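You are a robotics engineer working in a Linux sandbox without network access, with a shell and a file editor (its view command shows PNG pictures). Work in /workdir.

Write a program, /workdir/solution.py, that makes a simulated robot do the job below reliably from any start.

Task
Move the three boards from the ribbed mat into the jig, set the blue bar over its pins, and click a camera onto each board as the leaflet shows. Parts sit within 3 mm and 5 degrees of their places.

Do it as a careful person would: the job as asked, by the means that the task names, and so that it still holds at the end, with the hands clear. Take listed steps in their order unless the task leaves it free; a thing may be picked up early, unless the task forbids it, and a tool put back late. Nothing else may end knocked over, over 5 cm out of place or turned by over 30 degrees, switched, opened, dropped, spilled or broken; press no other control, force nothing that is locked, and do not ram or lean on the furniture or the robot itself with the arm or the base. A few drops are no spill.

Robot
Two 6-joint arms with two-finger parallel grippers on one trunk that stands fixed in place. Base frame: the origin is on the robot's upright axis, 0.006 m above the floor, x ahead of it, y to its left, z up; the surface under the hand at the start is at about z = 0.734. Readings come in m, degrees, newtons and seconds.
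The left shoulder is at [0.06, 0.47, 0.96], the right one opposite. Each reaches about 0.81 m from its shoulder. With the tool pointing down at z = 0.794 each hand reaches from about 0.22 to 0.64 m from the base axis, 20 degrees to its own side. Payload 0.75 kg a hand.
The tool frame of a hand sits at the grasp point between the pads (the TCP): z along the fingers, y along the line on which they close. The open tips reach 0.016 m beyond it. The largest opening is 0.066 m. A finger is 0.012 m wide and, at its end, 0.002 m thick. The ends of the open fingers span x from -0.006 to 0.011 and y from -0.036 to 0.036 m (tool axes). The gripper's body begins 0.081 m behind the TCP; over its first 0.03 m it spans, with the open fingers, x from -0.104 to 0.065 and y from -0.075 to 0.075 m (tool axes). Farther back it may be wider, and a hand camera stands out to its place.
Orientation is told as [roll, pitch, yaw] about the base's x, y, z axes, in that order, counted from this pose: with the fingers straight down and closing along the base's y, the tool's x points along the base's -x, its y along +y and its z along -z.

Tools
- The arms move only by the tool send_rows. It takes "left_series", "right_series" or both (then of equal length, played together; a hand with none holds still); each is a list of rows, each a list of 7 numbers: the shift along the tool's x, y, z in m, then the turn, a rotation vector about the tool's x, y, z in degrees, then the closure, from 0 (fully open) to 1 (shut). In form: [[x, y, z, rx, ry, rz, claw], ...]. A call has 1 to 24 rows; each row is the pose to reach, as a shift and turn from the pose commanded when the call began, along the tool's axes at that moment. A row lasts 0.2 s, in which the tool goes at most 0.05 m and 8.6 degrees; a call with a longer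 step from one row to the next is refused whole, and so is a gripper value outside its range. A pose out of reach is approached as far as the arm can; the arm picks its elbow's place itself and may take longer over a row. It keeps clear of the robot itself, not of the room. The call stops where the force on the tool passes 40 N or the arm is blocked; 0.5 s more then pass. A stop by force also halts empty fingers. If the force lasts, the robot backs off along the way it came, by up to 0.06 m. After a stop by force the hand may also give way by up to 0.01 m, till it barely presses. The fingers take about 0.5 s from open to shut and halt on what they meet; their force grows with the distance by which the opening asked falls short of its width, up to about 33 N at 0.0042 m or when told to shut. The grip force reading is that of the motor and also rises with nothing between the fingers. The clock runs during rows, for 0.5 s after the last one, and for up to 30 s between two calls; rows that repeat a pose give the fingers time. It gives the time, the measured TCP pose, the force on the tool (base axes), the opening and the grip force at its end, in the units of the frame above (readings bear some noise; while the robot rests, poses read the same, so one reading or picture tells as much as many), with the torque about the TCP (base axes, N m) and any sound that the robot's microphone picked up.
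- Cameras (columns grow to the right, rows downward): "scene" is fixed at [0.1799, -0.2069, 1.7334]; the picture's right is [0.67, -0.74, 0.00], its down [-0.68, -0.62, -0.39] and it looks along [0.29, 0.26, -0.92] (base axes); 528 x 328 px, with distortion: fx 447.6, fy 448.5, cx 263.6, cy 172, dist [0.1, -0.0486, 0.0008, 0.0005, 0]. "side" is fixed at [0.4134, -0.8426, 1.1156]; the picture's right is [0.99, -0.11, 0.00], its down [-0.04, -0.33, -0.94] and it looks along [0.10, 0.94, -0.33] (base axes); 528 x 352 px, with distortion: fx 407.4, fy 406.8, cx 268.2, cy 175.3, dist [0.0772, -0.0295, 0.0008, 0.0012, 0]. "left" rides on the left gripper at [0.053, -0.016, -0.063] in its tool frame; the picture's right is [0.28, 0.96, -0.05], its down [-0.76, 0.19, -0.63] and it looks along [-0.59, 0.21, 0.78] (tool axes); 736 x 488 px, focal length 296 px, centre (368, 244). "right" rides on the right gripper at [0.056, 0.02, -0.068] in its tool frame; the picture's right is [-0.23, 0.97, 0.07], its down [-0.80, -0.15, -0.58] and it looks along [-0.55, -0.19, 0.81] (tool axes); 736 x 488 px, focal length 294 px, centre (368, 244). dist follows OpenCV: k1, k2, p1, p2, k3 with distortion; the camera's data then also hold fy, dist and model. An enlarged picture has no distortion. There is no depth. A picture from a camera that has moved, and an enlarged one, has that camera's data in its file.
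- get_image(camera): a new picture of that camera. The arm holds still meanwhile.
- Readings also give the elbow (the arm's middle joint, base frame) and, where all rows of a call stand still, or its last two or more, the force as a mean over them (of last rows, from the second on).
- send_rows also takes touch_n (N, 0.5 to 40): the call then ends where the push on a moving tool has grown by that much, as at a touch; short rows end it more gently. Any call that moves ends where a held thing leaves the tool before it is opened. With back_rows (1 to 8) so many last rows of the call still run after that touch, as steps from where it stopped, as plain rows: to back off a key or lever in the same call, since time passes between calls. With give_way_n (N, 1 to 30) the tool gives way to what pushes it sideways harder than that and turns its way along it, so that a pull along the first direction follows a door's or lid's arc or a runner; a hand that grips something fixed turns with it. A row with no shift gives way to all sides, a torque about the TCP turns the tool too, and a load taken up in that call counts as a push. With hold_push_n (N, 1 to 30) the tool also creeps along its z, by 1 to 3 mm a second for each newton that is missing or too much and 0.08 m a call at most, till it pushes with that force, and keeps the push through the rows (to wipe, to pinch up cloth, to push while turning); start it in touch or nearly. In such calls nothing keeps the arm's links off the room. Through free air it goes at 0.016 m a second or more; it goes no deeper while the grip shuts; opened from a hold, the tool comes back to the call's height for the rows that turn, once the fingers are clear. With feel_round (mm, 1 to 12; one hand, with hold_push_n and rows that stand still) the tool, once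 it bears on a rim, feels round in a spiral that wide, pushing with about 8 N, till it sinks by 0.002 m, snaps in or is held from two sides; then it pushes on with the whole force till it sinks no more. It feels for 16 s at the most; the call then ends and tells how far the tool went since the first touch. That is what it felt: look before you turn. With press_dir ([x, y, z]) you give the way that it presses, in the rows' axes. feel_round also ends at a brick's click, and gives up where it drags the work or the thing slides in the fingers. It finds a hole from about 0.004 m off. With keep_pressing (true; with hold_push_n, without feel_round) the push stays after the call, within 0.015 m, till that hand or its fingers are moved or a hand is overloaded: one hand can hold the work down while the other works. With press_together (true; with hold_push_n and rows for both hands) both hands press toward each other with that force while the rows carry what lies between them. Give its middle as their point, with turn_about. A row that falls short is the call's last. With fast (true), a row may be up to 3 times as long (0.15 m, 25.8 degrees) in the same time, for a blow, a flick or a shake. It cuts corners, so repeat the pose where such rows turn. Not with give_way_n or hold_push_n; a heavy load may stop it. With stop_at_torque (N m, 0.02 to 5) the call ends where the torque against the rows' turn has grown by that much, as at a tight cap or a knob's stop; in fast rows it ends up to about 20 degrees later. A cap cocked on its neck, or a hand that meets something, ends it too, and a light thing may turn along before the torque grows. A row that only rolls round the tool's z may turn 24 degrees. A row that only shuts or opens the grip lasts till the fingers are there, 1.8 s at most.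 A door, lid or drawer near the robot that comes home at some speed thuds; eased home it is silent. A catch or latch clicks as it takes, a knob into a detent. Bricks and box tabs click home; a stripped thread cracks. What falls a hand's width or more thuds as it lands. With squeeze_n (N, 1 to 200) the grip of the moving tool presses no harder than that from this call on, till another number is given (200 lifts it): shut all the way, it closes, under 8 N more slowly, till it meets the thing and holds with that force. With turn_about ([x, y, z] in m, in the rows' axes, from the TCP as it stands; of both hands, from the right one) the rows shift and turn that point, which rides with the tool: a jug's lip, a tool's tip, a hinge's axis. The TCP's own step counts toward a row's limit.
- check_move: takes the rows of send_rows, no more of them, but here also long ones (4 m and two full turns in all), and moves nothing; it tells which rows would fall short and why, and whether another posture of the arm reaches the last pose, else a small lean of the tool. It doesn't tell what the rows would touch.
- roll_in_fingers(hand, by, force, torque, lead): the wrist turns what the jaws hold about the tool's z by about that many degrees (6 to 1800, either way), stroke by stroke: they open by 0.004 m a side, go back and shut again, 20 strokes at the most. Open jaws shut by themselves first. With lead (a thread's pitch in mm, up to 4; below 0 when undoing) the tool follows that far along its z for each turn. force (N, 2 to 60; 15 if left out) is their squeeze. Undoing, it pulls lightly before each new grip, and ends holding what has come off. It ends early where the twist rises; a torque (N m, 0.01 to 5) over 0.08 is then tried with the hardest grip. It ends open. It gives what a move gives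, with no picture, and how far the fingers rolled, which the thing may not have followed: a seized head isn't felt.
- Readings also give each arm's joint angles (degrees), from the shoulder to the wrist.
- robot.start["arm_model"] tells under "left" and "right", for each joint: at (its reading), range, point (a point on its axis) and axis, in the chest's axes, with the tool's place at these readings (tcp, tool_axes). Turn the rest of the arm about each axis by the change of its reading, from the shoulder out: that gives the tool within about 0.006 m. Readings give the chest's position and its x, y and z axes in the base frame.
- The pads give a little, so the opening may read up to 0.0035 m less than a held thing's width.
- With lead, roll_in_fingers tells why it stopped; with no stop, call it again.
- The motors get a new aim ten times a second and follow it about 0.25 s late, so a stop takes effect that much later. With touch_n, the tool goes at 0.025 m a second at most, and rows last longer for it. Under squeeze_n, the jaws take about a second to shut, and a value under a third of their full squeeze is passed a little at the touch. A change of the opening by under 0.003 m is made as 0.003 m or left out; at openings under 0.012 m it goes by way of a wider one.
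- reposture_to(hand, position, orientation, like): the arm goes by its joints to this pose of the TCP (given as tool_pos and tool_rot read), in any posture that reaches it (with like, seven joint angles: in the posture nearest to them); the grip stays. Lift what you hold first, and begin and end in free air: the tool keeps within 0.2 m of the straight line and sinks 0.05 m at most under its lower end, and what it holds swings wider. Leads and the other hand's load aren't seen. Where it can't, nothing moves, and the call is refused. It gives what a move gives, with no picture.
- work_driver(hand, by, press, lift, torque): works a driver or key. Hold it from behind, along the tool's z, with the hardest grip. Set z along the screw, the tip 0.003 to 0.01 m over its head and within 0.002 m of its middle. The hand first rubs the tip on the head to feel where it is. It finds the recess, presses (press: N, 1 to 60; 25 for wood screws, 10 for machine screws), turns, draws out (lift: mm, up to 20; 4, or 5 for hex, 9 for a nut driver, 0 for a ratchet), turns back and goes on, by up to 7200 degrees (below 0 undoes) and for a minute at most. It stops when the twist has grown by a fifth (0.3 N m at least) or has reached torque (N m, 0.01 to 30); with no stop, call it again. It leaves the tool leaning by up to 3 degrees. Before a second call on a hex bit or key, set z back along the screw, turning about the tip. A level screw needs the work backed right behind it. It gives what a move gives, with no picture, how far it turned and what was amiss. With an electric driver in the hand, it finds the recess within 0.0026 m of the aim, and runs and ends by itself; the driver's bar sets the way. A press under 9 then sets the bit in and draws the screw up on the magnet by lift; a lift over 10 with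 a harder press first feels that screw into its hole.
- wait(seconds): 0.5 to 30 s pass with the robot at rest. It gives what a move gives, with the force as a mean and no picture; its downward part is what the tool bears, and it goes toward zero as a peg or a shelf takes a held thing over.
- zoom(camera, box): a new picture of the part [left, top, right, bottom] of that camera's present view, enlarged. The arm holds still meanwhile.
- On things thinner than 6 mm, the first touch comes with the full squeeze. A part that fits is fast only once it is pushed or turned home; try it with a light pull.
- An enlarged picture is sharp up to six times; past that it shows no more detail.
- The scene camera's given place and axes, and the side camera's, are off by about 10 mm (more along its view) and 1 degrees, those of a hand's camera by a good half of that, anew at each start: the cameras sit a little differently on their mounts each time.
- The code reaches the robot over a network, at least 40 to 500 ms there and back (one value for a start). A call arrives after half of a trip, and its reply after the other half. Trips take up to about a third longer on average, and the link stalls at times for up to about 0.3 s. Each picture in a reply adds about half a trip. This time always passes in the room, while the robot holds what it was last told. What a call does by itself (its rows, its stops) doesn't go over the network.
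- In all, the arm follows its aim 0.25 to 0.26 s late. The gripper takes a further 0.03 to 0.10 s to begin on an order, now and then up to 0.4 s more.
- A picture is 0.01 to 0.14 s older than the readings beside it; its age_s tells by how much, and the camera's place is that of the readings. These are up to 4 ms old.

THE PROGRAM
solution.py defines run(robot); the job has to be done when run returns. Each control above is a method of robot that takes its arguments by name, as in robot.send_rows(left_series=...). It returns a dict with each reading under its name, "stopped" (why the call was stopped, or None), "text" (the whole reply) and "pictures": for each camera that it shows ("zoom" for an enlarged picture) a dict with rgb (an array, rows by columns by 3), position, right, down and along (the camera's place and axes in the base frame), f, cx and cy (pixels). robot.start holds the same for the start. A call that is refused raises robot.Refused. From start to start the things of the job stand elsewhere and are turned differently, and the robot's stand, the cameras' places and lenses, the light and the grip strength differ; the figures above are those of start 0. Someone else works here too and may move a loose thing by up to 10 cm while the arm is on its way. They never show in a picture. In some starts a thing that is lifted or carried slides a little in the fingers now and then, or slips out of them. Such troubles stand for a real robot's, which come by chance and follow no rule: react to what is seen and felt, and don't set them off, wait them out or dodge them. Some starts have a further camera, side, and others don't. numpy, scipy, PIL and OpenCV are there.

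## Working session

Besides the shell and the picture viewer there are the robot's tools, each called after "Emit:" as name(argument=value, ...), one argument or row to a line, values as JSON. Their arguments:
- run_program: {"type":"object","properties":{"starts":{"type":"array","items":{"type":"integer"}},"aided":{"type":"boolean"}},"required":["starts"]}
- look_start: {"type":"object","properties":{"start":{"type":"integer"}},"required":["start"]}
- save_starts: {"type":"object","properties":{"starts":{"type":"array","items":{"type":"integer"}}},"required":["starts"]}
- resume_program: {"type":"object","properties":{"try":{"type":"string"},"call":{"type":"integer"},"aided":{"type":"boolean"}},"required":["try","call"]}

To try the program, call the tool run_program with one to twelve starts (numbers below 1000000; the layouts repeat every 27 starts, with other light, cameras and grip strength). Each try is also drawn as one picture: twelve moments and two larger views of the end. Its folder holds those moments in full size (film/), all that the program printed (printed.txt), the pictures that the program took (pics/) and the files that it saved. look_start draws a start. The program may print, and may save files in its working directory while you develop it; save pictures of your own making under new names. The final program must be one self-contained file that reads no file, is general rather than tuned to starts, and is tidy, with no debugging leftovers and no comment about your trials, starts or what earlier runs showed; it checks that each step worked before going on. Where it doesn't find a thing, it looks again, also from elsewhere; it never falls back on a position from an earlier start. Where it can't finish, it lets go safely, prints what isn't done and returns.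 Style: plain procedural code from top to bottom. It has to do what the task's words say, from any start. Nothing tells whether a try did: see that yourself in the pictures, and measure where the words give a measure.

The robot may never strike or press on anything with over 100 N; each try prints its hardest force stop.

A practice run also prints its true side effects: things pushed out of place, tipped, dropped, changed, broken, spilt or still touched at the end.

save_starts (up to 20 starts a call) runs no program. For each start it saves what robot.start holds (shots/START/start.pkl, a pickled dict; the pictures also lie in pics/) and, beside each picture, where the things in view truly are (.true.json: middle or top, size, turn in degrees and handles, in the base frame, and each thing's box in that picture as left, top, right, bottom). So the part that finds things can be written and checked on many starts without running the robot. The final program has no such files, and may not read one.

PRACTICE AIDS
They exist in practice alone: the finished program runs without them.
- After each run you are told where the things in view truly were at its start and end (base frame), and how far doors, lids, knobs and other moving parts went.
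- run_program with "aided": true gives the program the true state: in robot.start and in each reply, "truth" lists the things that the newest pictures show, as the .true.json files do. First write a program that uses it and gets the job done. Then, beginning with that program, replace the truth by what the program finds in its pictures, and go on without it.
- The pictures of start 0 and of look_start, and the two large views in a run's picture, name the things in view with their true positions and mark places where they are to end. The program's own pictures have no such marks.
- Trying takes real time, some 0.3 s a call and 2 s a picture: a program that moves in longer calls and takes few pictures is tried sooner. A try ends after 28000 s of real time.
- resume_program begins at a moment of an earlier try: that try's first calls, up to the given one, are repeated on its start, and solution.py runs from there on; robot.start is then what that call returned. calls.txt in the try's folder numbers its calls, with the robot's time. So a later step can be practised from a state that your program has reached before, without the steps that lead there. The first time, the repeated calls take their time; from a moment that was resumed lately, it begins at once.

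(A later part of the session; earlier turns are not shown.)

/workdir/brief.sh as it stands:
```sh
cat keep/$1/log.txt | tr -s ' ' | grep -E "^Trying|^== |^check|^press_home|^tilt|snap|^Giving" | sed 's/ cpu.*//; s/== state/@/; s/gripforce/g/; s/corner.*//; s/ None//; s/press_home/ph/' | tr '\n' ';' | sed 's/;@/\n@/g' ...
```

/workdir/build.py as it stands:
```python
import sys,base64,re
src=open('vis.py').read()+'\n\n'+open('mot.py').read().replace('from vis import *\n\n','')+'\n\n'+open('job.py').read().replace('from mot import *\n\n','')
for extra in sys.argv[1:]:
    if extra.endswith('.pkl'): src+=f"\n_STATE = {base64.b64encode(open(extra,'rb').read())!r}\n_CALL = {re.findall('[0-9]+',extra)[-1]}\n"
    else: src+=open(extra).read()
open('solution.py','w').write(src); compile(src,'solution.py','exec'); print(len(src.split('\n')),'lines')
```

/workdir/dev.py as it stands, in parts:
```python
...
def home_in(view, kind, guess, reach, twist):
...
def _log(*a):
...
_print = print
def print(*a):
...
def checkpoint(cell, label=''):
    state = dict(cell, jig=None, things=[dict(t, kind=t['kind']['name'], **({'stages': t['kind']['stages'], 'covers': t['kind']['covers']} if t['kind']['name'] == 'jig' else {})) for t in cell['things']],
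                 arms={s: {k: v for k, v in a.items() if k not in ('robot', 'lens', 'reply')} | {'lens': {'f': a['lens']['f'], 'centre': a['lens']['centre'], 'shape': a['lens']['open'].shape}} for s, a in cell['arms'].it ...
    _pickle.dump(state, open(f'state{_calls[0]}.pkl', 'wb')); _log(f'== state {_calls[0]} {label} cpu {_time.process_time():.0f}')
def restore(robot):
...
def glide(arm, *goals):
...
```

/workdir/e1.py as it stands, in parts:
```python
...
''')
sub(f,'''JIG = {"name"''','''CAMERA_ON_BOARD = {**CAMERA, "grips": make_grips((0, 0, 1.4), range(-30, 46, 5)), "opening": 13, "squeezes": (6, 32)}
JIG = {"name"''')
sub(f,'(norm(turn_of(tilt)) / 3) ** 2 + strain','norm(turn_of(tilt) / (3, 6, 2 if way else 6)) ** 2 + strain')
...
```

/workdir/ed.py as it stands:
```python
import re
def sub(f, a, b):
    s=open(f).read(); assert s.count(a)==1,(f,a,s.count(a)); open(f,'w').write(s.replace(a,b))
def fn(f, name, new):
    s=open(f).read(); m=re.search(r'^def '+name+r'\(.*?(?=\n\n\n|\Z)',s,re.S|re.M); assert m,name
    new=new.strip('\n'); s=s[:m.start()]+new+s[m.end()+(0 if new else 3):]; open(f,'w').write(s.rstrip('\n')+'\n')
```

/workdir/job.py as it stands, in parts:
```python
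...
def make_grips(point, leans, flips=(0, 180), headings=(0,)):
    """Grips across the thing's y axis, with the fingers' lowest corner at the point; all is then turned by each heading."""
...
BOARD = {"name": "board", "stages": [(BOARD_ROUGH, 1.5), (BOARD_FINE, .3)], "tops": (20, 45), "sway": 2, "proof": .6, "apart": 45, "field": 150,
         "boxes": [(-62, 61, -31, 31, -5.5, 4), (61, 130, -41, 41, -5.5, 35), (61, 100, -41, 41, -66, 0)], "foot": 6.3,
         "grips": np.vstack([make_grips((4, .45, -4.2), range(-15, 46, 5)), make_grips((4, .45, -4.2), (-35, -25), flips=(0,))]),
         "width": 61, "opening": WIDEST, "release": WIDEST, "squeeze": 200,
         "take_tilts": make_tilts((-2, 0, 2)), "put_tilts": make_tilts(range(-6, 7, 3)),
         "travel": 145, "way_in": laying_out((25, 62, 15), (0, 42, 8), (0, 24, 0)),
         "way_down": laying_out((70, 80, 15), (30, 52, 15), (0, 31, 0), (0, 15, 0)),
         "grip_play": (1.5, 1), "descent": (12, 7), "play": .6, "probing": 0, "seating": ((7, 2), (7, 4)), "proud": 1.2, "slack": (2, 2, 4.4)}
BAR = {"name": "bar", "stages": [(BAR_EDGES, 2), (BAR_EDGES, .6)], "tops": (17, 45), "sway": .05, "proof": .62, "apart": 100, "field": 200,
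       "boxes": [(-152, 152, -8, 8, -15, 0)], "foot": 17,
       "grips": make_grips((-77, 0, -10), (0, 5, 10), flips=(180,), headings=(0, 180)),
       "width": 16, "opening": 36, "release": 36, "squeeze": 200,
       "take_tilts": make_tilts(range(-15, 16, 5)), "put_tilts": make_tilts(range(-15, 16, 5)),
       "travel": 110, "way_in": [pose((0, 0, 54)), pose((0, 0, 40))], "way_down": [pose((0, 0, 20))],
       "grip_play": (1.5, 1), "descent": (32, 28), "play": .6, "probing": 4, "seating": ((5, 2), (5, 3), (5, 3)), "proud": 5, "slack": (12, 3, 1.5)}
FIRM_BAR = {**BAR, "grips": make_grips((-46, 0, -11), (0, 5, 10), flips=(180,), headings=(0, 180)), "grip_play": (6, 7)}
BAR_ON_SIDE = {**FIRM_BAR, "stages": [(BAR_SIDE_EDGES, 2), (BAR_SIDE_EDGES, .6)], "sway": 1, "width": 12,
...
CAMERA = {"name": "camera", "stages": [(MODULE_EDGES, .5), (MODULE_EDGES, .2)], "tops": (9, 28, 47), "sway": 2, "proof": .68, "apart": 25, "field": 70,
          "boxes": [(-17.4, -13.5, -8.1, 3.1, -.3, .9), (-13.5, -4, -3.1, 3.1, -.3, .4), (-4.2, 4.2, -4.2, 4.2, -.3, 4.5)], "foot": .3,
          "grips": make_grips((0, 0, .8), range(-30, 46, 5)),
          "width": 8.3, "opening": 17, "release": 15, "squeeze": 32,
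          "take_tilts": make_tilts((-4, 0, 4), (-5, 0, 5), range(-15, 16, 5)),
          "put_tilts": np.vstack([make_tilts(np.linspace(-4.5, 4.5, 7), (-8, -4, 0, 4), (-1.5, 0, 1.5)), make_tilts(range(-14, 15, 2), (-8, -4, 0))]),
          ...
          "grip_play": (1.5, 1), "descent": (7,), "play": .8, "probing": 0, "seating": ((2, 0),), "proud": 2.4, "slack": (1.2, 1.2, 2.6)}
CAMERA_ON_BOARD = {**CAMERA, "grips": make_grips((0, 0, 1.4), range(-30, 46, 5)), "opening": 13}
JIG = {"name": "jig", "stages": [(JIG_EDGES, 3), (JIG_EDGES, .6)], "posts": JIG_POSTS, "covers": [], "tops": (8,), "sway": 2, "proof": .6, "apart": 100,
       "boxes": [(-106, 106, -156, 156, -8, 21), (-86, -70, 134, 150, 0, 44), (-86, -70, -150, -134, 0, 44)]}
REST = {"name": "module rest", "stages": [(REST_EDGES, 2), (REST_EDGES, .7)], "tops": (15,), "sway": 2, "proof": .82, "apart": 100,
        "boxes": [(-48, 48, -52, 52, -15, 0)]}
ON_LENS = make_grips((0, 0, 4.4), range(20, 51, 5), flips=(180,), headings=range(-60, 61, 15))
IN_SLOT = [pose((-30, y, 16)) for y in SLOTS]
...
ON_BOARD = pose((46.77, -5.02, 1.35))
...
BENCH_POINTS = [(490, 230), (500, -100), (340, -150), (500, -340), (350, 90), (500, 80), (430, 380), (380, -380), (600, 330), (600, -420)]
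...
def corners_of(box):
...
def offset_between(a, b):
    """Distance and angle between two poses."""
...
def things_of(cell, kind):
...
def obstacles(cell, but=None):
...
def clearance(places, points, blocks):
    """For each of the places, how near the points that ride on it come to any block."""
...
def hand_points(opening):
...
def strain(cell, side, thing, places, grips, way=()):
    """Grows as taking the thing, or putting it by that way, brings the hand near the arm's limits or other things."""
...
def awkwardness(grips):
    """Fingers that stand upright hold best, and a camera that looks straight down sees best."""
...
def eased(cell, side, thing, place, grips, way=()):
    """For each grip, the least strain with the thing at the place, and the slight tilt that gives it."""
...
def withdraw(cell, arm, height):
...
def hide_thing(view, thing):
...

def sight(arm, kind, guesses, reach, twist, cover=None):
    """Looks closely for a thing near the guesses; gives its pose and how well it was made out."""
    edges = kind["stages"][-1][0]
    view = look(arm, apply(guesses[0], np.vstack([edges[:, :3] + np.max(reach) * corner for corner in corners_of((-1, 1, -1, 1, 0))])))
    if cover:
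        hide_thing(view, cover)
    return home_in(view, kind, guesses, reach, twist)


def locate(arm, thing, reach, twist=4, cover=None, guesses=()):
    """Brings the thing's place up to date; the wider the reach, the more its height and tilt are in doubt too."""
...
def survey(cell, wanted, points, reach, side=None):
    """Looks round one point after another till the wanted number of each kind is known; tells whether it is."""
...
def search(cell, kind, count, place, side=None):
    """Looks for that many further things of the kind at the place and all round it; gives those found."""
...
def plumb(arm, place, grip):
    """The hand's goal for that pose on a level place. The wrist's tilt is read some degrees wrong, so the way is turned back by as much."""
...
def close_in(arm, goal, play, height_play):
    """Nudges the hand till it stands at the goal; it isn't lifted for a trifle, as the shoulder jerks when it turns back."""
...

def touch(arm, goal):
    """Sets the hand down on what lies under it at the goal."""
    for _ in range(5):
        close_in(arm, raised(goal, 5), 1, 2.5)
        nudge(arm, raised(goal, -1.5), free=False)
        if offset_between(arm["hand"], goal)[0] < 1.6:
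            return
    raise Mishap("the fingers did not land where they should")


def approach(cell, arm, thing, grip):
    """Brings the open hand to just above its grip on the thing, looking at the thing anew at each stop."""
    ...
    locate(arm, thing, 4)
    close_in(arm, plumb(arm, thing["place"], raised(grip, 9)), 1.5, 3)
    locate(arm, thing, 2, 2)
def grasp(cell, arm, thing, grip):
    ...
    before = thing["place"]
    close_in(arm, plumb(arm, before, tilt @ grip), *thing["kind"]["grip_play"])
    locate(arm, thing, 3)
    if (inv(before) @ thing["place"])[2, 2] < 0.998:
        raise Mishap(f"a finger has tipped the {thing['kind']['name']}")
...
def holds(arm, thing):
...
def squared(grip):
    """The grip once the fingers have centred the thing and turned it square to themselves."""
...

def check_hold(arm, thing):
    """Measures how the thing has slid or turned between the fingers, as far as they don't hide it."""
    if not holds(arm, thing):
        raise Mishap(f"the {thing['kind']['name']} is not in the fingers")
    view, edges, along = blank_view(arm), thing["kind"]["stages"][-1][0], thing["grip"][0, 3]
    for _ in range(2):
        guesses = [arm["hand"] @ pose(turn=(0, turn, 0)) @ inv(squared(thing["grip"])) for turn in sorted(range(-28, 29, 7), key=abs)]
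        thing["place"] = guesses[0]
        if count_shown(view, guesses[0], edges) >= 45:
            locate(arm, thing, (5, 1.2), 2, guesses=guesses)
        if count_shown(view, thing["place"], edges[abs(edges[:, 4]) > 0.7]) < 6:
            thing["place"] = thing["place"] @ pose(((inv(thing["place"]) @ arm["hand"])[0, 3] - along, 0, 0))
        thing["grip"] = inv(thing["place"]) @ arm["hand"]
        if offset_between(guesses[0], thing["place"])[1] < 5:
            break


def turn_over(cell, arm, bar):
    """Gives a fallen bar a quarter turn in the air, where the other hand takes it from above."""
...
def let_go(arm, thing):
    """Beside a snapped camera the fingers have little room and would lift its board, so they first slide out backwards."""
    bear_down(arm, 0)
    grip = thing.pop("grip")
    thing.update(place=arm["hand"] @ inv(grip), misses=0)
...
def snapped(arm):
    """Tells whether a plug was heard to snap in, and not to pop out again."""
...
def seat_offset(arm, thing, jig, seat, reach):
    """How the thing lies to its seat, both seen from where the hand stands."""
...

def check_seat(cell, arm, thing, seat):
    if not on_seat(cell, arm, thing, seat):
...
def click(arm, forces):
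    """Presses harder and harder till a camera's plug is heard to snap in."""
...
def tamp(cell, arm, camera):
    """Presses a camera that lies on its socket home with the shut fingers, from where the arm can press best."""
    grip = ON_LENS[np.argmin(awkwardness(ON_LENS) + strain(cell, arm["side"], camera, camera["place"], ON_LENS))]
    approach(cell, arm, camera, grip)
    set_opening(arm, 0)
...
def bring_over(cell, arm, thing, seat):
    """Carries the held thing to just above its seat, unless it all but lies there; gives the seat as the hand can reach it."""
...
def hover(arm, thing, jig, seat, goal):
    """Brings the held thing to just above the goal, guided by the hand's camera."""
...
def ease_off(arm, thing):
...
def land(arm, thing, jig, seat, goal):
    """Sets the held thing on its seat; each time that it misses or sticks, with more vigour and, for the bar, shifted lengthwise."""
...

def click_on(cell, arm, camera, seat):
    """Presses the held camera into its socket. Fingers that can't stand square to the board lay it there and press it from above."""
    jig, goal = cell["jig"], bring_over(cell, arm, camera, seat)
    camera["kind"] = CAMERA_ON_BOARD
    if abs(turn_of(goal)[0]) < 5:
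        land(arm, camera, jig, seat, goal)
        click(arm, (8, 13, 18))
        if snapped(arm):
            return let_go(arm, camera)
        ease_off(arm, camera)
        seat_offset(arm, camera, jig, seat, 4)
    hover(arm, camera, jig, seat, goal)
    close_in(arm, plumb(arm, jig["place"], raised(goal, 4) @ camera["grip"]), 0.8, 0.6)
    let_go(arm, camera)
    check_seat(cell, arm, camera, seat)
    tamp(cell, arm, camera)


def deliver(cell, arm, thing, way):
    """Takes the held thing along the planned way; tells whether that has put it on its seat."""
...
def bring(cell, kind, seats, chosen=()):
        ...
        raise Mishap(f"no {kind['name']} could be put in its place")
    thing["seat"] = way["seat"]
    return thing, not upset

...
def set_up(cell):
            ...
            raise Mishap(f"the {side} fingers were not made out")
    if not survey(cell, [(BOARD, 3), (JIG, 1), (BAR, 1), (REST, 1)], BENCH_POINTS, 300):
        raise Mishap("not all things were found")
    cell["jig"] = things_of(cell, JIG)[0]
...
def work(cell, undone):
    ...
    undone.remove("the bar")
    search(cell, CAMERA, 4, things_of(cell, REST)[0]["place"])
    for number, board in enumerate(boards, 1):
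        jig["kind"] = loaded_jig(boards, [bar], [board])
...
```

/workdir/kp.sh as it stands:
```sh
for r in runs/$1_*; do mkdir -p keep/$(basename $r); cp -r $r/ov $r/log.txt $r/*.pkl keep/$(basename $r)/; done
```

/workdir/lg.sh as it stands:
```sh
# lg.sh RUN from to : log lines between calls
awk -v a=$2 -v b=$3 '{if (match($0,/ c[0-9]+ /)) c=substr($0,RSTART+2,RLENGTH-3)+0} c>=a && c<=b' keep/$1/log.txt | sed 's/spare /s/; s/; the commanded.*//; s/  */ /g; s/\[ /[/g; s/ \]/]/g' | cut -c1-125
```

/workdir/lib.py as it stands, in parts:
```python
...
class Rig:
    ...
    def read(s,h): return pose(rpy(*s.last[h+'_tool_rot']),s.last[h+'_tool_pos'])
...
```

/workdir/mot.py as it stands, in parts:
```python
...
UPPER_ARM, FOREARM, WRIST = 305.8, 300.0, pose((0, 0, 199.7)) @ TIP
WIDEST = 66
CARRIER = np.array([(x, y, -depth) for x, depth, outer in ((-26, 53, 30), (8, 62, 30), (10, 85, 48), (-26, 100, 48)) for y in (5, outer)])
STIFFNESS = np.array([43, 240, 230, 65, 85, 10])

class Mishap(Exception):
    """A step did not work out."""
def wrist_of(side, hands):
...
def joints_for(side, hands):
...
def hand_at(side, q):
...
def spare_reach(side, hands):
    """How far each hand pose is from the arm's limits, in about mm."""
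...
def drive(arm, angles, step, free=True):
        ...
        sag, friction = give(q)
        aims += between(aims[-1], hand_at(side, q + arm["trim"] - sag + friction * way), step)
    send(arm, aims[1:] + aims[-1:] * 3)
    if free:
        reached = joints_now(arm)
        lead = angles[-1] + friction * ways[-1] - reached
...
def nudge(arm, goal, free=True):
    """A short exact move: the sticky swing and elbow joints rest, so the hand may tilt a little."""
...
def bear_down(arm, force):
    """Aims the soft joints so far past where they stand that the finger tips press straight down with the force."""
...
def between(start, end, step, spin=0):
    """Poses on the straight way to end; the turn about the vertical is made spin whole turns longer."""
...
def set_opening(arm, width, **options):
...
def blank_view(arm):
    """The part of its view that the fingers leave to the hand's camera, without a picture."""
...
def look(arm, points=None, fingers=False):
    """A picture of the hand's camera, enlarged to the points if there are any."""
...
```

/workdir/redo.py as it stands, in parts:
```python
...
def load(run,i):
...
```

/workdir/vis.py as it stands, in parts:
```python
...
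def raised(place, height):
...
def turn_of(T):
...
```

```bash
cd /workdir; python - <<'E'
from ed import *
sub('job.py','ON_LENS = make_grips((0, 0, 4.4), range(20, 51, 5), flips=(180,), headings=range(-60, 61, 15))','ON_FLEX = pose((-8.9, 0, .4)) @ make_grips((0, 0, 0), (40, 45, 50), flips=(180,), headings=range(-30, 31, 15))')
sub('job.py','grip = ON_LENS[np.argmin(awkwardness(ON_LENS) + strain(cell, arm["side"], camera, camera["place"], ON_LENS))]\n    approach(cell, arm, camera, grip)','grip = ON_FLEX[np.argmin(strain(cell, arm["side"], camera, camera["place"], ON_FLEX))]\n    approach(cell, arm, camera, raised(grip, 4))')
E
cat > x.py <<'E'

def _run(robot):
    cell = restore(robot); jig = cell['jig']
    seat = [t for t in things_of(cell, BOARD) if t['seat'][1, 3] > 50][0]['seat'] @ ON_BOARD
    cam = [t for t in things_of(cell, CAMERA) if 'grip' in t][0]; arm = cell['arms'][cam['side']]
    rng = np.random.default_rng(1)
    for k in range(18):
        try:
            if 'grip' not in cam:
                grip = cam['kind']['grips'][-1]
                tilt = eased(cell, arm["side"], cam, cam["place"], grip[None])[1][0]
                approach(cell, arm, cam, raised(tilt @ grip, 2))
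                close_in(arm, plumb(arm, cam['place'], raised(tilt @ grip, 6)), .6, 1.5); locate(arm, cam, 2, 2)
                close_in(arm, plumb(arm, cam['place'], tilt @ grip), 1.5, 1); locate(arm, cam, 3)
                e = inv(cam['place']) @ arm['hand'] - tilt @ grip; _log('grasp err', e[:3, 3], turn_of(tilt))
                set_opening(arm, 0, squeeze_n=32); cam.update(grip=inv(cam["place"]) @ arm["hand"]); check_hold(arm, cam)
                glide(arm, raised(arm['hand'], 8))
            goal = bring_over(cell, arm, cam, seat); cam['kind'] = CAMERA_ON_BOARD
            hover(arm, cam, jig, seat, goal)
            h = (4, 2.8)[k % 2]
            close_in(arm, plumb(arm, jig["place"], raised(goal, h) @ cam["grip"]), 0.8, 0.6)
            a = seat_offset(arm, cam, jig, seat, 2); h0 = arm['hand']; co = min(apply(cam['grip'], (x, 0, 0))[2] for x in (-5, 5)); F = arm['reply'][arm['side'] + '_contact_force']
            cam.pop('grip'); set_opening(arm, 12); mv = (arm['hand'] - h0)[:3, 3]
            cam['place'] = jig['place'] @ raised(seat, 1.4); locate(arm, cam, 3, 20); m = inv(jig['place'] @ seat) @ cam['place']
            glide(arm, raised(arm['hand'], 25)); cam['place'] = jig['place'] @ m if 0 else jig['place'] @ seat; set_opening(arm, WIDEST); locate(arm, cam, 8, 30)
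            b = seat_offset(arm, cam, jig, seat, 8)
            _print('piv', apply(a, (-6.6, 0, 0)), turn_of(a), f'c{co:.1f} s{spare_reach(arm["side"], h0[None])[0]:.0f} mv', mv, f'-> {yaw_of(m):.1f} {yaw_of(b):.1f} z{b[2, 3]:.1f}')
        except Mishap as m:
            _print(m); withdraw(cell, arm, 95)
            if not holds(arm, cam): cam.pop('grip', 0)
        if snapped(arm): _print('snapped'); break
E
python build.py dev.py keep/065_start78/state357.pkl x.py
```

```text
1524 lines
```

Emit:
resume_program(
  try="065_start78",
  call=357,
)

```text
start 78: the program ran to its end; ended at 1974 s after 781 calls; force stops 0; side effects: none; picture: runs/070_start78/film.png
truly, at the start (base frame, m): terminal board middle [0.527, 0.359, 0.752], turned 95.0 degrees; terminal board middle [0.563, 0.25, 0.752], turned 99.0 degrees; terminal board middle [0.544, 0.154, 0.752], turned -71.0 degrees; hold-down bar middle [0.38, -0.06, 0.741], turned -93.0 degrees; scanner camera module middle [0.461, -0.276, 0.75], turned -137.0 degrees; scanner camera module middle [0.422, -0.308, 0.75], turned -141.0 degrees; scanner camera module middle [0.495, -0.311, 0.75], turned 38.0 degrees; scanner camera module middle [0.456, -0.347, 0.75], turned -153.0 degrees; module rest middle [0.459, -0.31, 0.74], turned -138.0 degrees; second receipt printer middle [0.468, 0.236, 0.757], turned to -12.9 degrees (shut 0.0, open 40.0); first receipt printer middle [0.431, 0.351, 0.757], turned to -12.9 degrees (shut 0.0, open 40.0)
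truly, at the end (base frame, m): terminal board middle [0.561, 0.012, 0.756], turned -85.0 degrees; terminal board middle [0.568, -0.08, 0.756], turned -85.0 degrees; terminal board middle [0.576, -0.172, 0.756], turned -85.0 degrees; hold-down bar middle [0.521, -0.083, 0.766], turned -85.0 degrees; scanner camera module middle [0.601, 0.008, 0.761], turned -92.0 degrees; scanner camera module middle [0.422, -0.308, 0.75], turned -141.0 degrees; scanner camera module middle [0.495, -0.311, 0.75], turned 38.0 degrees; scanner camera module middle [0.456, -0.347, 0.75], turned -153.0 degrees; first receipt printer middle [0.654, 0.025, 0.768], turned to -0.0 degrees (shut 0.0, open 40.0); second receipt printer middle [0.663, -0.075, 0.768], turned to -0.0 degrees (shut 0.0, open 40.0); third receipt printer middle [0.67, -0.166, 0.768], turned to -0.0 degrees (shut 0.0, open 40.0); ribbed foam mat middle [0.584, 0.256, 0.739], turned -86.0 degrees; camera leaflet middle [0.831, -0.102, 0.865], turned -84.0 degrees; carton of card readers middle [0.812, 0.242, 0.815], turned -53.0 degrees; carton of shield cans middle [0.81, 0.245, 0.76], turned -48.0 degrees; module rest middle [0.459, -0.31, 0.74], turned -138.0 degrees
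truly, parts that move: second receipt printer turns from 0 (shut) to 40 (open) degrees: -12.9 at the start, -85 to 0.2 on the way, -0 at the end; first receipt printer turns from 0 (shut) to 40 (open) degrees: -12.9 at the start, -85 to 0.3 on the way, -0 at the end; third receipt printer turns from 0 (shut) to 40 (open) degrees: 0 at the start, -85 to 0.6 on the way, -0 at the end
piv [-6.3 -0.7  2.4] [-13.   -8.2  -0.4] c-0.6 s4 mv [-1.3  0.3 -1. ] -> -1.1 -1.0 z1.4
piv [-7.  -1.   2.9] [-16.2   2.2   0.9] c0.9 s6 mv [-0.4 -1.3  0.2] -> -7.8 -7.9 z1.3
piv [-6.2 -0.3  3.5] [-11.   -4.8  -0.4] c0.6 s3 mv [-0.7 -0.4 -1.6] -> -7.9 -8.0 z1.3
piv [-6.8 -0.2  4.1] [-10.2  -0.5  -0.4] c1.1 s2 mv [ 0.6 -0.5 -0.2] -> -1.5 -1.4 z1.3
piv [-6.7 -0.7  2.6] [-10.8  -0.2  -0.3] c1.5 s4 mv [0.7 0.1 0.4] -> -16.7 -10.1 z1.4
piv [-6.9 -0.7  2.9] [-15.    2.   -0.2] c0.5 s8 mv [-0.2 -1.   0.5] -> -3.4 -3.4 z1.4
piv [-6.4 -0.5  3. ] [-13.5  -4.3  -0.1] c1.3 s4 mv [ 0.1 -1.   0.3] -> -10.6 -7.2 z1.4
piv [-7.  -1.2  3.3] [-18.9   3.3  -0.3] c1.9 s11 mv [-0.7 -0.3 -1.9] -> -4.1 -4.1 z1.2
piv [-6.6 -0.7  5.1] [-19.7   1.9   0.3] c2.0 s9 mv [-0.4 -0.8 -0.9] -> -5.0 -5.2 z1.2
piv [-7.5 -1.   3.1] [-21.7   1.7   0.6] c1.0 s10 mv [-0.9  0.2  0.2] -> -16.2 -16.5 z1.4
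piv [-6.2 -0.6  4.4] [-12.1  -5.2  -0.2] c1.6 s5 mv [-0.1  0.3 -0.1] -> 2.0 1.9 z1.4
piv [-6.4 -0.5  2.8] [-12.9  -0.8  -0.1] c2.5 s4 mv [-2.4 -0.7 -1.2] -> -2.9 -3.0 z1.5
piv [-7.6 -0.6  4.7] [-16.4   2.4   0.9] c2.0 s10 mv [-0.3 -0.1 -1. ] -> 2.5 2.5 z1.5
piv [-7.3 -1.4  3.1] [-16.3   2.9   1.1] c1.7 s7 mv [0.5 0.  0.3] -> -18.6 -15.1 z1.4
piv [-6.  -0.6  3.3] [-11.2  -5.8  -0.6] c0.5 s4 mv [-0.4 -0.6  0.1] -> -9.3 -9.3 z1.4
piv [-7.4 -0.5  3.4] [-15.4   2.   -0.1] c0.3 s8 mv [ 0.5 -2.1  0.7] -> 10.4 10.3 z0.1
piv [-6.5 -0.7  2.7] [-10.2  -3.2  -0.8] c0.3 s0 mv [-0.8 -0.5  0.2] -> 0.7 0.9 z1.3
piv [-6.9 -0.8  3.1] [-17.1   1.4   0.3] c1.6 s7 mv [-0.3 -0.8  0.1] -> -6.8 -6.8 z1.3
real 859 cpu 89
```

```bash
cd /workdir && sh kp.sh 070; cat > t.py <<'E'
from job import *
import pickle
np.set_printoptions(suppress=True,precision=1,linewidth=200)
KINDS = {k['name']: k for k in (BOARD, BAR, CAMERA, JIG, REST)}
def load_state(f):
    cell=pickle.load(open(f,'rb'))
    for t in cell['things']: t['kind'] = dict(JIG, stages=t.pop('stages'), covers=t.pop('covers')) if 'stages' in t else KINDS[t['kind']]
    cell['jig']=things_of(cell,JIG)[0]; return cell
if __name__=='__main__':
  cell=load_state('keep/065_start78/state435.pkl'); cam=[t for t in cell['things'] if 'grip' in t][0]
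  seat=cell['jig']['place']@[t for t in things_of(cell, BOARD) if t['seat'][1, 3] > 50][0]['seat'] @ ON_BOARD
  print(seat[:3,3],turn_of(seat),cell['bench'])
  for roll,yaw in (0,3),(4.5,3),(6,3),(8,3),(12,0),(0,15),(0,10):
    H=np.array([seat@pose((-6.6,0,0),(0,0,-yaw))@pose((6.6,0,0),(-roll,0,0))@g for g in make_grips((0,0,.8),(40,45,50,55,60))])
    print(roll,yaw,'q1',joints_for('left',H)[:,1],'r',norm(wrist_of('left',H),axis=1),'room',clearance(H,hand_points(13),obstacles(cell,cam)),clearance(H,hand_points(13),[cell['floor']]))
E
python t.py
```

```text
[603.5  11.4 756.6] [-4.9  2.3  6.4] 733.5266774689385
0 3 q1 [92.6 92.9 93.8 93.6 88.  87.5 86.5 86.3 86.4 86.5] r [614.7 612.9 607.3 605.8 601.2 600.  596.5 595.6 593.3 592.7] room [  8.7  10.4   1.2   8.4  -6.3   6.2  -6.8   4.  -11.7  -4.2] [38.7 36.4 37.  34.4 32.2 21.8 24.5  8.8 16.9 -4.2]
4.5 3 q1 [89.1 87.5 84.7 84.2 83.3 83.1 83.  83.1 83.7 83.9] r [604.5 602.9 597.7 596.4 592.4 591.4 588.5 587.8 586.2 585.9] room [  6.3   8.9  -1.1   6.8  -6.5   4.7  -6.9   2.4 -13.8  -5.8] [37.  34.7 35.3 32.7 30.  19.9 22.4  7.  14.7 -5.8]
6 3 q1 [85.9 85.  83.1 82.8 82.1 82.1 82.1 82.2 82.9 83.2] r [601.2 599.6 594.6 593.3 589.5 588.5 585.9 585.3 583.9 583.6] room [  5.4   8.3  -1.9   6.3  -6.5   4.1  -6.4   1.9 -14.6  -6.3] [36.5 34.2 34.7 32.2 29.2 19.3 21.6  6.4 14.1 -6.3]
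8 3 q1 [83.3 82.7 81.4 81.2 80.8 80.8 81.1 81.2 82.  82.3] r [596.8 595.2 590.5 589.3 585.7 584.8 582.4 581.9 580.8 580.7] room [  4.3   7.6  -2.9   5.5  -6.4   3.4  -7.2   1.2 -15.5  -7. ] [35.7 33.4 33.9 31.3 28.2 18.5 20.7  5.7 13.2 -7. ]
12 0 q1 [81.2 80.9 80.3 80.2 80.3 80.4 81.  81.2 82.3 82.7] r [592.1 590.9 587.1 586.2 583.6 583.1 581.8 581.6 581.5 581.7] room [  2.5   6.   -4.7   4.   -4.9   1.9  -9.2  -2.2 -17.3  -7.4] [34.2 31.9 32.5 30.  26.6 17.6 19.2  5.  11.8 -7.4]
0 15 q1 [82.9 82.  79.9 79.5 78.4 78.3 78.  78.  78.2 78.4] r [596.4 594.1 586.8 584.8 578.6 577.  572.  570.7 567.1 566.2] room [  2.4  10.4  -5.2   8.4  -5.4   6.2  -5.3   4.  -11.7  -7. ] [38.3 36.  36.5 32.  30.5 19.  22.9  6.  14.9 -7. ]
0 10 q1 [87.8 86.2 83.1 82.5 81.3 81.  80.6 80.6 80.8 81. ] r [603.4 601.4 594.7 592.9 587.3 585.9 581.5 580.4 577.2 576.5] room [  2.9  10.4   0.2   8.4  -5.4   6.2  -5.6   4.  -11.7  -5.8] [38.5 36.1 36.7 33.2 31.2 20.2 23.6  7.1 15.8 -5.8]
```

```bash
cd /workdir && python - <<'E'
from ed import *
sub('mot.py','''        aims += between(aims[-1], hand_at(side, q + arm["trim"] - sag + friction * way), step)
''','''        aim = q + arm["trim"] - sag + friction * way
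        aim[1] = min(aim[1], SHOULDER_STOP)
        aims += between(aims[-1], hand_at(side, aim), step)
''')
sub('mot.py','''    if free:
        reached''','''    if free and aim[1] < SHOULDER_STOP:
        reached''')
sub('mot.py','WIDEST = 66\n','WIDEST = 66\nSHOULDER_STOP = 81.2\n')
fn('job.py','touch','''
def touch(arm, goal):
    """Sets the hand down on what lies under it at the goal."""
    for _ in range(5):
        close_in(arm, raised(goal, 5), 0.7, 2)
        nudge(arm, raised(goal, -1.5), free=False)
        if offset_between(arm["hand"], goal)[0] < 1.4:
            return
    raise Mishap("the fingers did not land where they should")
''')
sub('job.py','raised(grip, 9)), 1.5, 3)','raised(grip, 10)), 1.5, 3)')
sub('job.py','''    close_in(arm, plumb(arm, before, tilt @ grip), *thing["kind"]["grip_play"])
    locate(arm, thing, 3)
''','''    for height, *play in thing["kind"]["grip_stops"]:
        close_in(arm, plumb(arm, thing["place"], raised(tilt @ grip, height)), *play)
        locate(arm, thing, 3)
''')
s=open('job.py').read().replace('"grip_play": (1.5, 1)','"grip_stops": [(0, 1.5, 1)]').replace('"grip_play": (6, 7)','"grip_stops": [(0, 6, 7)]'); open('job.py','w').write(s)
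sub('job.py','range(-30, 46, 5)), "opening": 13}','range(-30, 46, 5)), "opening": 13,\n                   "grip_stops": [(6, .6, 1.5), (0, 1.5, 1)]}')
sub('job.py','make_grips((0, 0, .8), range','make_grips((0, 0, 1.2), range')
fn('job.py','click_on','''
def click_on(cell, arm, camera, seat):
    """Presses the held camera into its socket. Where the fingers can't do that, they lay it there and press it from above."""
    jig, goal = cell["jig"], bring_over(cell, arm, camera, seat)
    camera["kind"] = CAMERA_ON_BOARD
    if abs(turn_of(goal)[0]) < 5:
        land(arm, camera, jig, seat, goal)
        click(arm, (8, 13, 18))
        if not snapped(arm):
            ease_off(arm, camera)
            seat_offset(arm, camera, jig, seat, 4)
    if not snapped(arm):
        hover(arm, camera, jig, seat, goal)
        close_in(arm, plumb(arm, jig["place"], raised(goal, 4 + norm(turn_of(goal)) / 12) @ camera["grip"]), 0.6, 0.6)
    let_go(arm, camera)
    if not snapped(arm):
        check_seat(cell, arm, camera, seat, 3)
        tamp(cell, arm, camera)
''')
fn('job.py','on_seat','''
def on_seat(cell, arm, thing, seat, askew=5):
    """Tells whether the thing is seen to lie on its seat by itself, turned by less than askew."""
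    thing["place"] = cell["jig"]["place"] @ seat
    set_opening(arm, WIDEST)
    try:
        offset = seat_offset(arm, thing, cell["jig"], seat, 16)
    except Mishap:
        return False
    return norm(offset[:2, 3]) < 2.5 and offset[2, 3] < min(thing["kind"]["proud"] + 0.8, 3) and norm(turn_of(offset)) < askew
''')
fn('job.py','check_seat','''
def check_seat(cell, arm, thing, *arguments):
    if not on_seat(cell, arm, thing, *arguments):
        raise Mishap(f"the {thing['kind']['name']} is not seen on its seat")
''')
sub('job.py','''    bear_down(arm, 0)
    grip = thing.pop("grip")''','''    bear_down(arm, 2 * snapped(arm))
    grip = thing.pop("grip")''')
sub('job.py','thing["seat"] = way["seat"]\n    return','thing["seat"] = way.get("seat", seats[0])\n    return')
E
sh brief.sh 065_start69 | tail -12 | cut -c1-900
```

```text
@ 168 set_in;tilt [0. 0. 0.] g 32.5 ;ph board [ 0.2 -0.1 0.5] [-1.1 -0. 0.2];check board [ 0.1 -0. 0.1] [-0.2 -0.1 0. ]
@ 200 bar
@ 216 set_in;tilt [0. 0. 0.] g 32.7 ;ph bar [16.4 1. -1.9] [ 1.5 -2.9 -0.2];ph bar [20.3 0.9 -1.3] [ 0.9 -2.5 -0.1];ph bar [24.6 0.8 -1. ] [ 1.1 -2.4 -0.1];Trying again, as the hand did not get to its goal
@ 269 set_in;tilt [0. 0. 0.] g 32.9 ;ph bar [-9.8 -1.6 11.7] [0.8 6. 1.1];check bar [-14.3 -1.2 5.8] [-0.1 2.2 0.8];Trying again, as the bar is not seen on its seat
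@ 324 set_in;tilt [0. 0. 0.] g 33.4 ;ph bar [-0.1 0.6 0. ] [ 1.4 -1.7 -0.1];check bar [ 4.2 0.3 -2.4] [-0.1 0.5 0. ];Trying again, as the bar is not seen on its seat;Trying again, as the bar was not seen where it was expected
@ 405 set_in;tilt [0. 0. 0.] g 32.8 ;Trying again, as the hand did not get to its goal
@ 428 set_in;Trying again, as the left arm was stopped: stopped in row 12 (left hand): the held thing left the tool; the commanded pose is now the measured one
@ 456 set_in;Trying again, as the bar was not seen where it was expected
@ 463 set_in;Trying again, as the left arm was stopped: stopped in row 10 (left hand): the held thing left the tool; the commanded pose is now the measured one
@ 488 set_in;Trying again, as the left arm was stopped: stopped in row 4 (left hand): the held thing left the tool; the commanded pose is now the measured one
@ 518 set_in;Trying again, as the left arm was stopped: stopped in row 4 (left hand): the held thing left the tool; the commanded pose is now the measured one
@ 546 set_in;tilt [0. 0. 0.] g 33.2 ;ph bar [-1.4 0.8 0.2] [ 2.4 -2.8 -0.2];check bar [ 4.2 0.4 -2.7] [-0. 0.1 0. ];Trying again, as the bar is not seen on its seat;Trying again, as the bar was not seen where it was expected;Giving up, as no bar could be put in its place;
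```

```bash
cd /workdir; sh lg.sh 065_start69 200 246 | grep -v nudge | cut -c1-100;  sh lg.sh 065_start69 356 362 | grep -v nudge | cut -c1-100
```

```text
 #74 c200 jig on_seat r16 q0.73 d[0.4 -1.8 0.1] [0. 0. -0.]
check board [0.1 -0. 0.1] [-0.2 -0.1 0.]
== state 200 bar cpu 32
plan bar [341.9 -25. 770.1] cost 0.9 left lean -10 normal 
 #75 c205 bar approach r32 q1.00 d[11.9 4.2 -2.9] [0. 0.6 0.7]
 #76 c207 bar approach r8 q0.99 d[2. -2.1 0.6] [0. -0.4 0.3]
 #77 c209 bar approach r4 q1.00 d[0.3 -0.3 0.3] [0. -0.3 -0.]
 #78 c211 bar approach r2 q1.00 d[-0.1 -0.6 0.1] [0. 0. 0.1]
 #79 c214 bar grasp r3 q1.00 d[0.2 -0.1 0.2] [0. -0.1 -0.]
 #80 c216 bar check_hold r(5, 1.2) q0.99 d[-0.2 0.4 0.3] [0. 0.1 -0.3]
== state 216 set_in cpu 33
 #81 c219 bar check_hold r(5, 1.2) q0.87 d[0.5 0.2 -0.] [0. 0.2 -0.1]
 #82 c220 jig bring_over r32 q0.84 d[3.5 3.4 7.2] [0.4 1.4 -0.9]
bring_over bar [-0.5 45.1 73.2] [-1.1 0.1 1.2]
 #83 c223 bar check_hold r(5, 1.2) q0.82 d[0.1 0.2 -0.] [0. 0. -0.]
 #84 c224 jig bring_over r14 q0.84 d[1.4 -0.8 2.7] [0.1 -0. -0.2]
bring_over bar [1.5 2.6 45.1] [0.4 -0.3 0.2]
 #85 c226 bar check_hold r(5, 1.2) q0.81 d[0.2 0.2 -0.4] [0. -0.1 -0.]
 #86 c227 jig bring_over r8 q0.83 d[-0.7 0.2 -1.6] [-0.1 -0.1 0.1]
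bring_over bar [-0.5 -1.6 42.9] [0.3 -0.2 0.2]
tilt [0. 0. 0.] gripforce 32.7 corner [81.1 -0.1 -10.2]
 #87 c230 bar check_hold r(5, 1.2) q0.80 d[-0.2 0.2 -0.2] [0. -0.2 -0.]
 #88 c231 jig hover r2 q0.84 d[0.4 -0. 0.1] [0. 0. -0.]
hover bar [-0.3 0.8 32.9] [1. -0.5 -0.2]
 #89 c235 bar check_hold r(5, 1.2) q0.86 d[0.2 0.2 -0.4] [0. -0.2 -0.]
 #90 c236 jig hover r2 q0.82 d[-0.1 0.6 -0.] [-0.1 -0.1 0.1]
hover bar [-0.5 -0.6 27.9] [0.6 -0.6 -0.]
 press c242 5 moved [0.4 -0.3 -1.3] F[4.1, -3.0, 7.4] q[69.9 34.] w15.3
 rattle c243 2.0 moved [-1.1 1.3 -0.3]
 #91 c244 bar check_hold r(5, 1.2) q0.78 d[15. 0.4 -1.] [0.3 -2. -0.2]
 #92 c245 jig press_home r3 q0.82 d[1.1 0.9 -0.1] [0. -0.1 0.1]
press_home bar [16.4 1. -1.9] [1.5 -2.9 -0.2]
 out c357 moved [2.8 -3.2 35.9] w36.3
 #136 c359 bar on_seat r16 q0.84 d[2.7 1.7 -2.5] [0. 0.6 -0.1]
 #137 c360 jig on_seat r16 q0.81 d[-1.5 -1.7 -0.3] [-0.1 0.1 -0.1]
check bar [4.2 0.3 -2.4] [-0.1 0.5 0.]
Trying again, as the bar is not seen on its seat
```

```bash
cd /workdir && python mont.py v/a.png 2 1 keep/065_start69/ov/{89,91,136,137}.jpg
```

```text
(no output)
```

View /workdir/v/a.png

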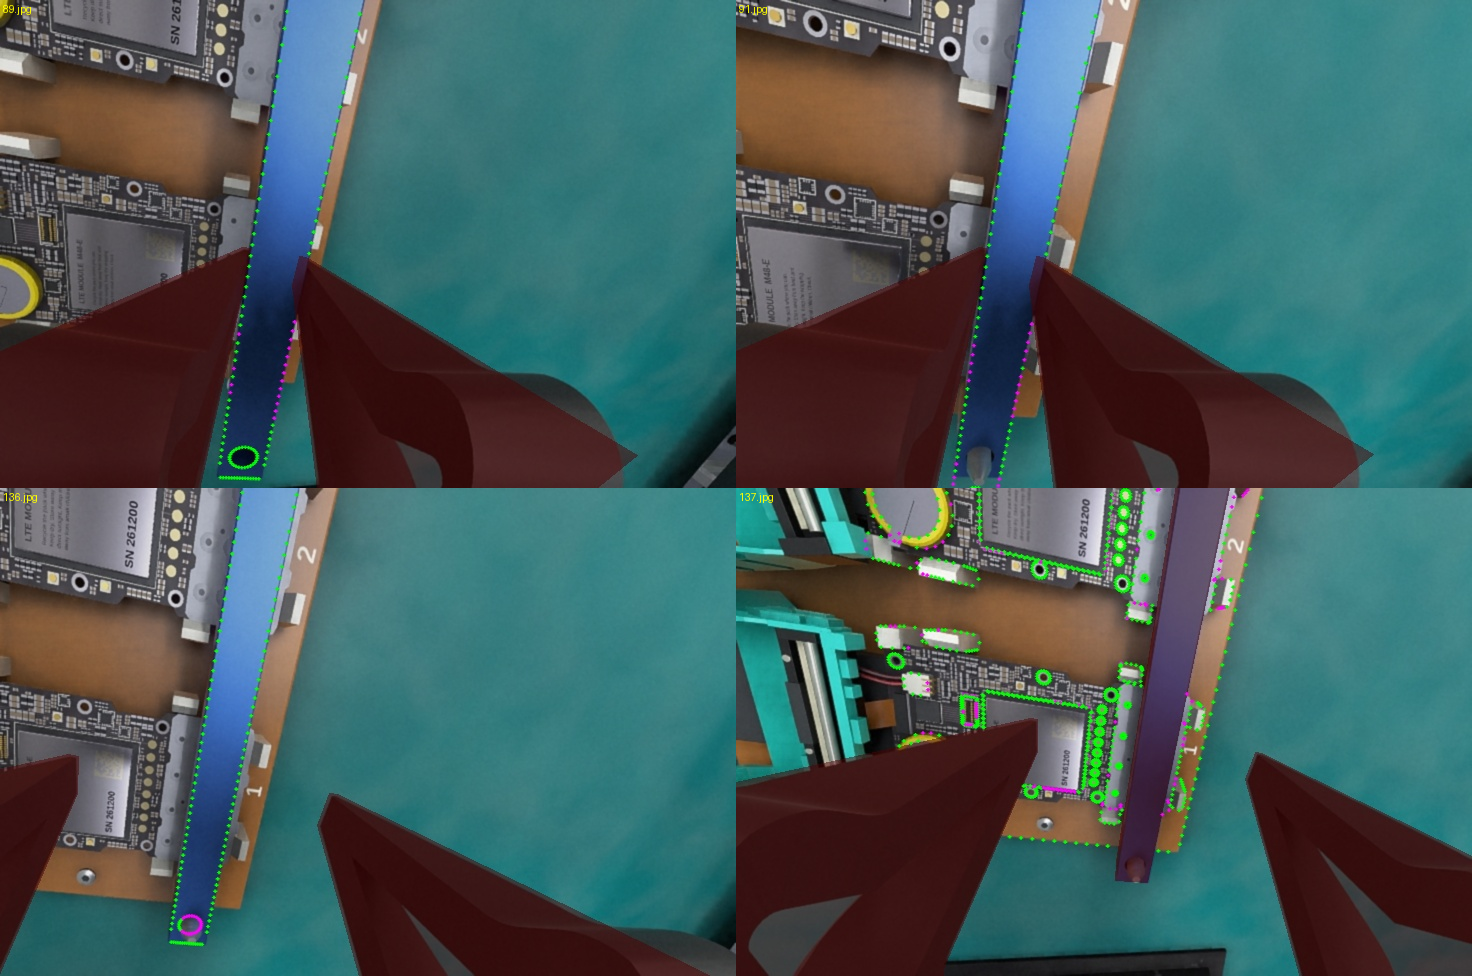

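```bash
cd /workdir && python - <<'E'
from ed import *
fn('job.py','sight','''
def sight(arm, kind, guesses, reach, twist, cover=None):
    """Looks closely for a thing near the guesses; gives its pose and how well it was made out."""
    edges = kind["stages"][-1][0]
    margins = np.max(reach) * corners_of((-1, 1, -1, 1, 0))
    view = arm["view"] = look(arm, apply(guesses[0], np.vstack([edges[:, :3] + margin for margin in margins])))
    if cover:
        hide_thing(view, cover)
    return home_in(view, kind, guesses, reach, twist)
''')
fn('job.py','check_hold','''
def check_hold(arm, thing):
    """Measures how the thing has slid or turned between the fingers, as far as they don't hide it."""
    if not holds(arm, thing):
        raise Mishap(f"the {thing['kind']['name']} is not in the fingers")
    edges, along = thing["kind"]["stages"][-1][0], thing["grip"][0, 3]
    for _ in range(2):
        guesses = [arm["hand"] @ pose(turn=(0, turn, 0)) @ inv(squared(thing["grip"])) for turn in sorted(range(-28, 29, 7), key=abs)]
        thing["place"] = guesses[0]
        if count_shown(blank_view(arm), guesses[0], edges) >= 45:
            locate(arm, thing, (5, 1.2), 2, guesses=guesses)
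            crosswise_edges_found = match_edges(arm["view"], edges[abs(edges[:, 4]) > 0.7], thing["place"], 0.5)[3].sum()
            if crosswise_edges_found < 6:
                thing["place"] = thing["place"] @ pose(((inv(thing["place"]) @ arm["hand"])[0, 3] - along, 0, 0))
        thing["grip"] = inv(thing["place"]) @ arm["hand"]
        if offset_between(guesses[0], thing["place"])[1] < 5:
            break
''')
sub('job.py','''    return norm(offset[:2, 3]) < 2.5 and offset[2, 3] < min(''','''    aside = offset[:2, 3] / np.maximum(thing["kind"]["slack"][:2], 2.5)
    return norm(aside) < 1 and offset[2, 3] < min(''')
sub('job.py','''    if not survey(cell, [(BOARD, 3), (JIG, 1), (BAR, 1), (REST, 1)], BENCH_POINTS, 300):
''','''    needed = [(BOARD, 3), (JIG, 1), (BAR, 1)]
    survey(cell, needed + [(REST, 1)], BENCH_POINTS, 300)
    if not survey(cell, needed, BENCH_POINTS, 150):
''')
sub('job.py','''    search(cell, CAMERA, 4, things_of(cell, REST)[0]["place"])
''','''    for rest in things_of(cell, REST):
        search(cell, CAMERA, 4, rest["place"])
''')
sub('dev.py',"('robot', 'lens', 'reply')","('robot', 'lens', 'reply', 'view')")
E
sh brief.sh 065_start80 | grep -A2 "bar$" | cut -c1-600; sh lg.sh 065_start59 436 443 | cut -c1-130; sh lg.sh 065_start59 473 483 | grep nudge | tail -4; sh lg.sh 065_start67 450 463 | grep nudge | tail -4
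```

```text
@ 223 bar
@ 239 set_in;tilt [0. 0. 0.] g 33.0 ;ph bar [1. 0.7 3.6] [ 0.4 -1.4 -0. ];check bar [ 3.8 0.5 -2. ] [0.1 0.3 0. ];Trying again, as the bar is not seen on its seat
@ 306 set_in;tilt [0. 0. 0.] g 32.8 ;ph bar [ 0.4 -1.5 -4. ] [ 0.8 -2.3 0.3];check bar [ 2. -0.6 -2.3] [-0. -0.7 -0. ]
 nudge c436 [-1.4 0.9 -3.2] miss [1.1 -1. 2.4] s[26.] F[1.1, -0.5, 1.5] w0.0
 nudge c437 [-1.1 1. -2.4] miss [1.1 -1. 2.4] s[26.] F[0.8, -1.1, 0.6] w0.0
 nudge c438 [-1.1 1. -2.4] miss [0.2 -0.4 -0.1] s[25.6] F[0.1, -0.1, 1.4] w0.0
 nudge c439 [-0.2 0.4 -6.4] miss [0.3 0.2 1.7] s[24.7] F[-2.6, 2.5, 2.8] w0.0
 press c440 5 moved [1.1 3.2 -0.8] F[-3.8, 2.2, 13.3] q[68.7 49.6] w0.0
 !! 441 [] stopped in row 5 (left hand): the force on the tool passed its limit at 40 N (the readings are from after the stop
Trying again, as the left arm was stopped: stopped in row 5 (left hand): the force on the tool passed its limit at 40 N (the 
 nudge c480 [1.7 -0.5 1.4] miss [-3.2 -0.1 -2.9] s[11.5] F[-2.9, -3.8, 4.6] w7.3
 nudge c481 [3.2 0.1 2.9] miss [-1.6 2. 2.1] s[11.2] F[-5.4, -6.8, 13.4] w7.3
 nudge c482 [1.6 -2. -2.1] miss [-1.2 3.8 5.1] s[11.] F[-4.9, -6.0, 13.4] w7.3
 nudge c483 [1.2 -3.8 -5.1] miss [-1.4 4.5 8.4] s[10.9] F[-5.4, -7.2, 14.9] w7.3
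 nudge c460 [-0.9 -1.8 -6.6] miss [0.8 1.9 7.2] s[6.8] F[-4.1, -3.5, 13.3] w7.1
 nudge c461 [-0.8 -1.9 -7.2] miss [0.8 2.2 7.5] s[6.8] F[-5.7, -4.7, 16.0] w7.1
 nudge c462 [-0.8 -2.2 -7.5] miss [0.9 2.5 7.8] s[6.5] F[-5.9, -6.1, 17.8] w7.1
 nudge c463 [-0.9 -2.5 -7.8] miss [0.5 3. 9.2] s[6.6] F[-9.0, -8.5, 22.8] w7.1
```

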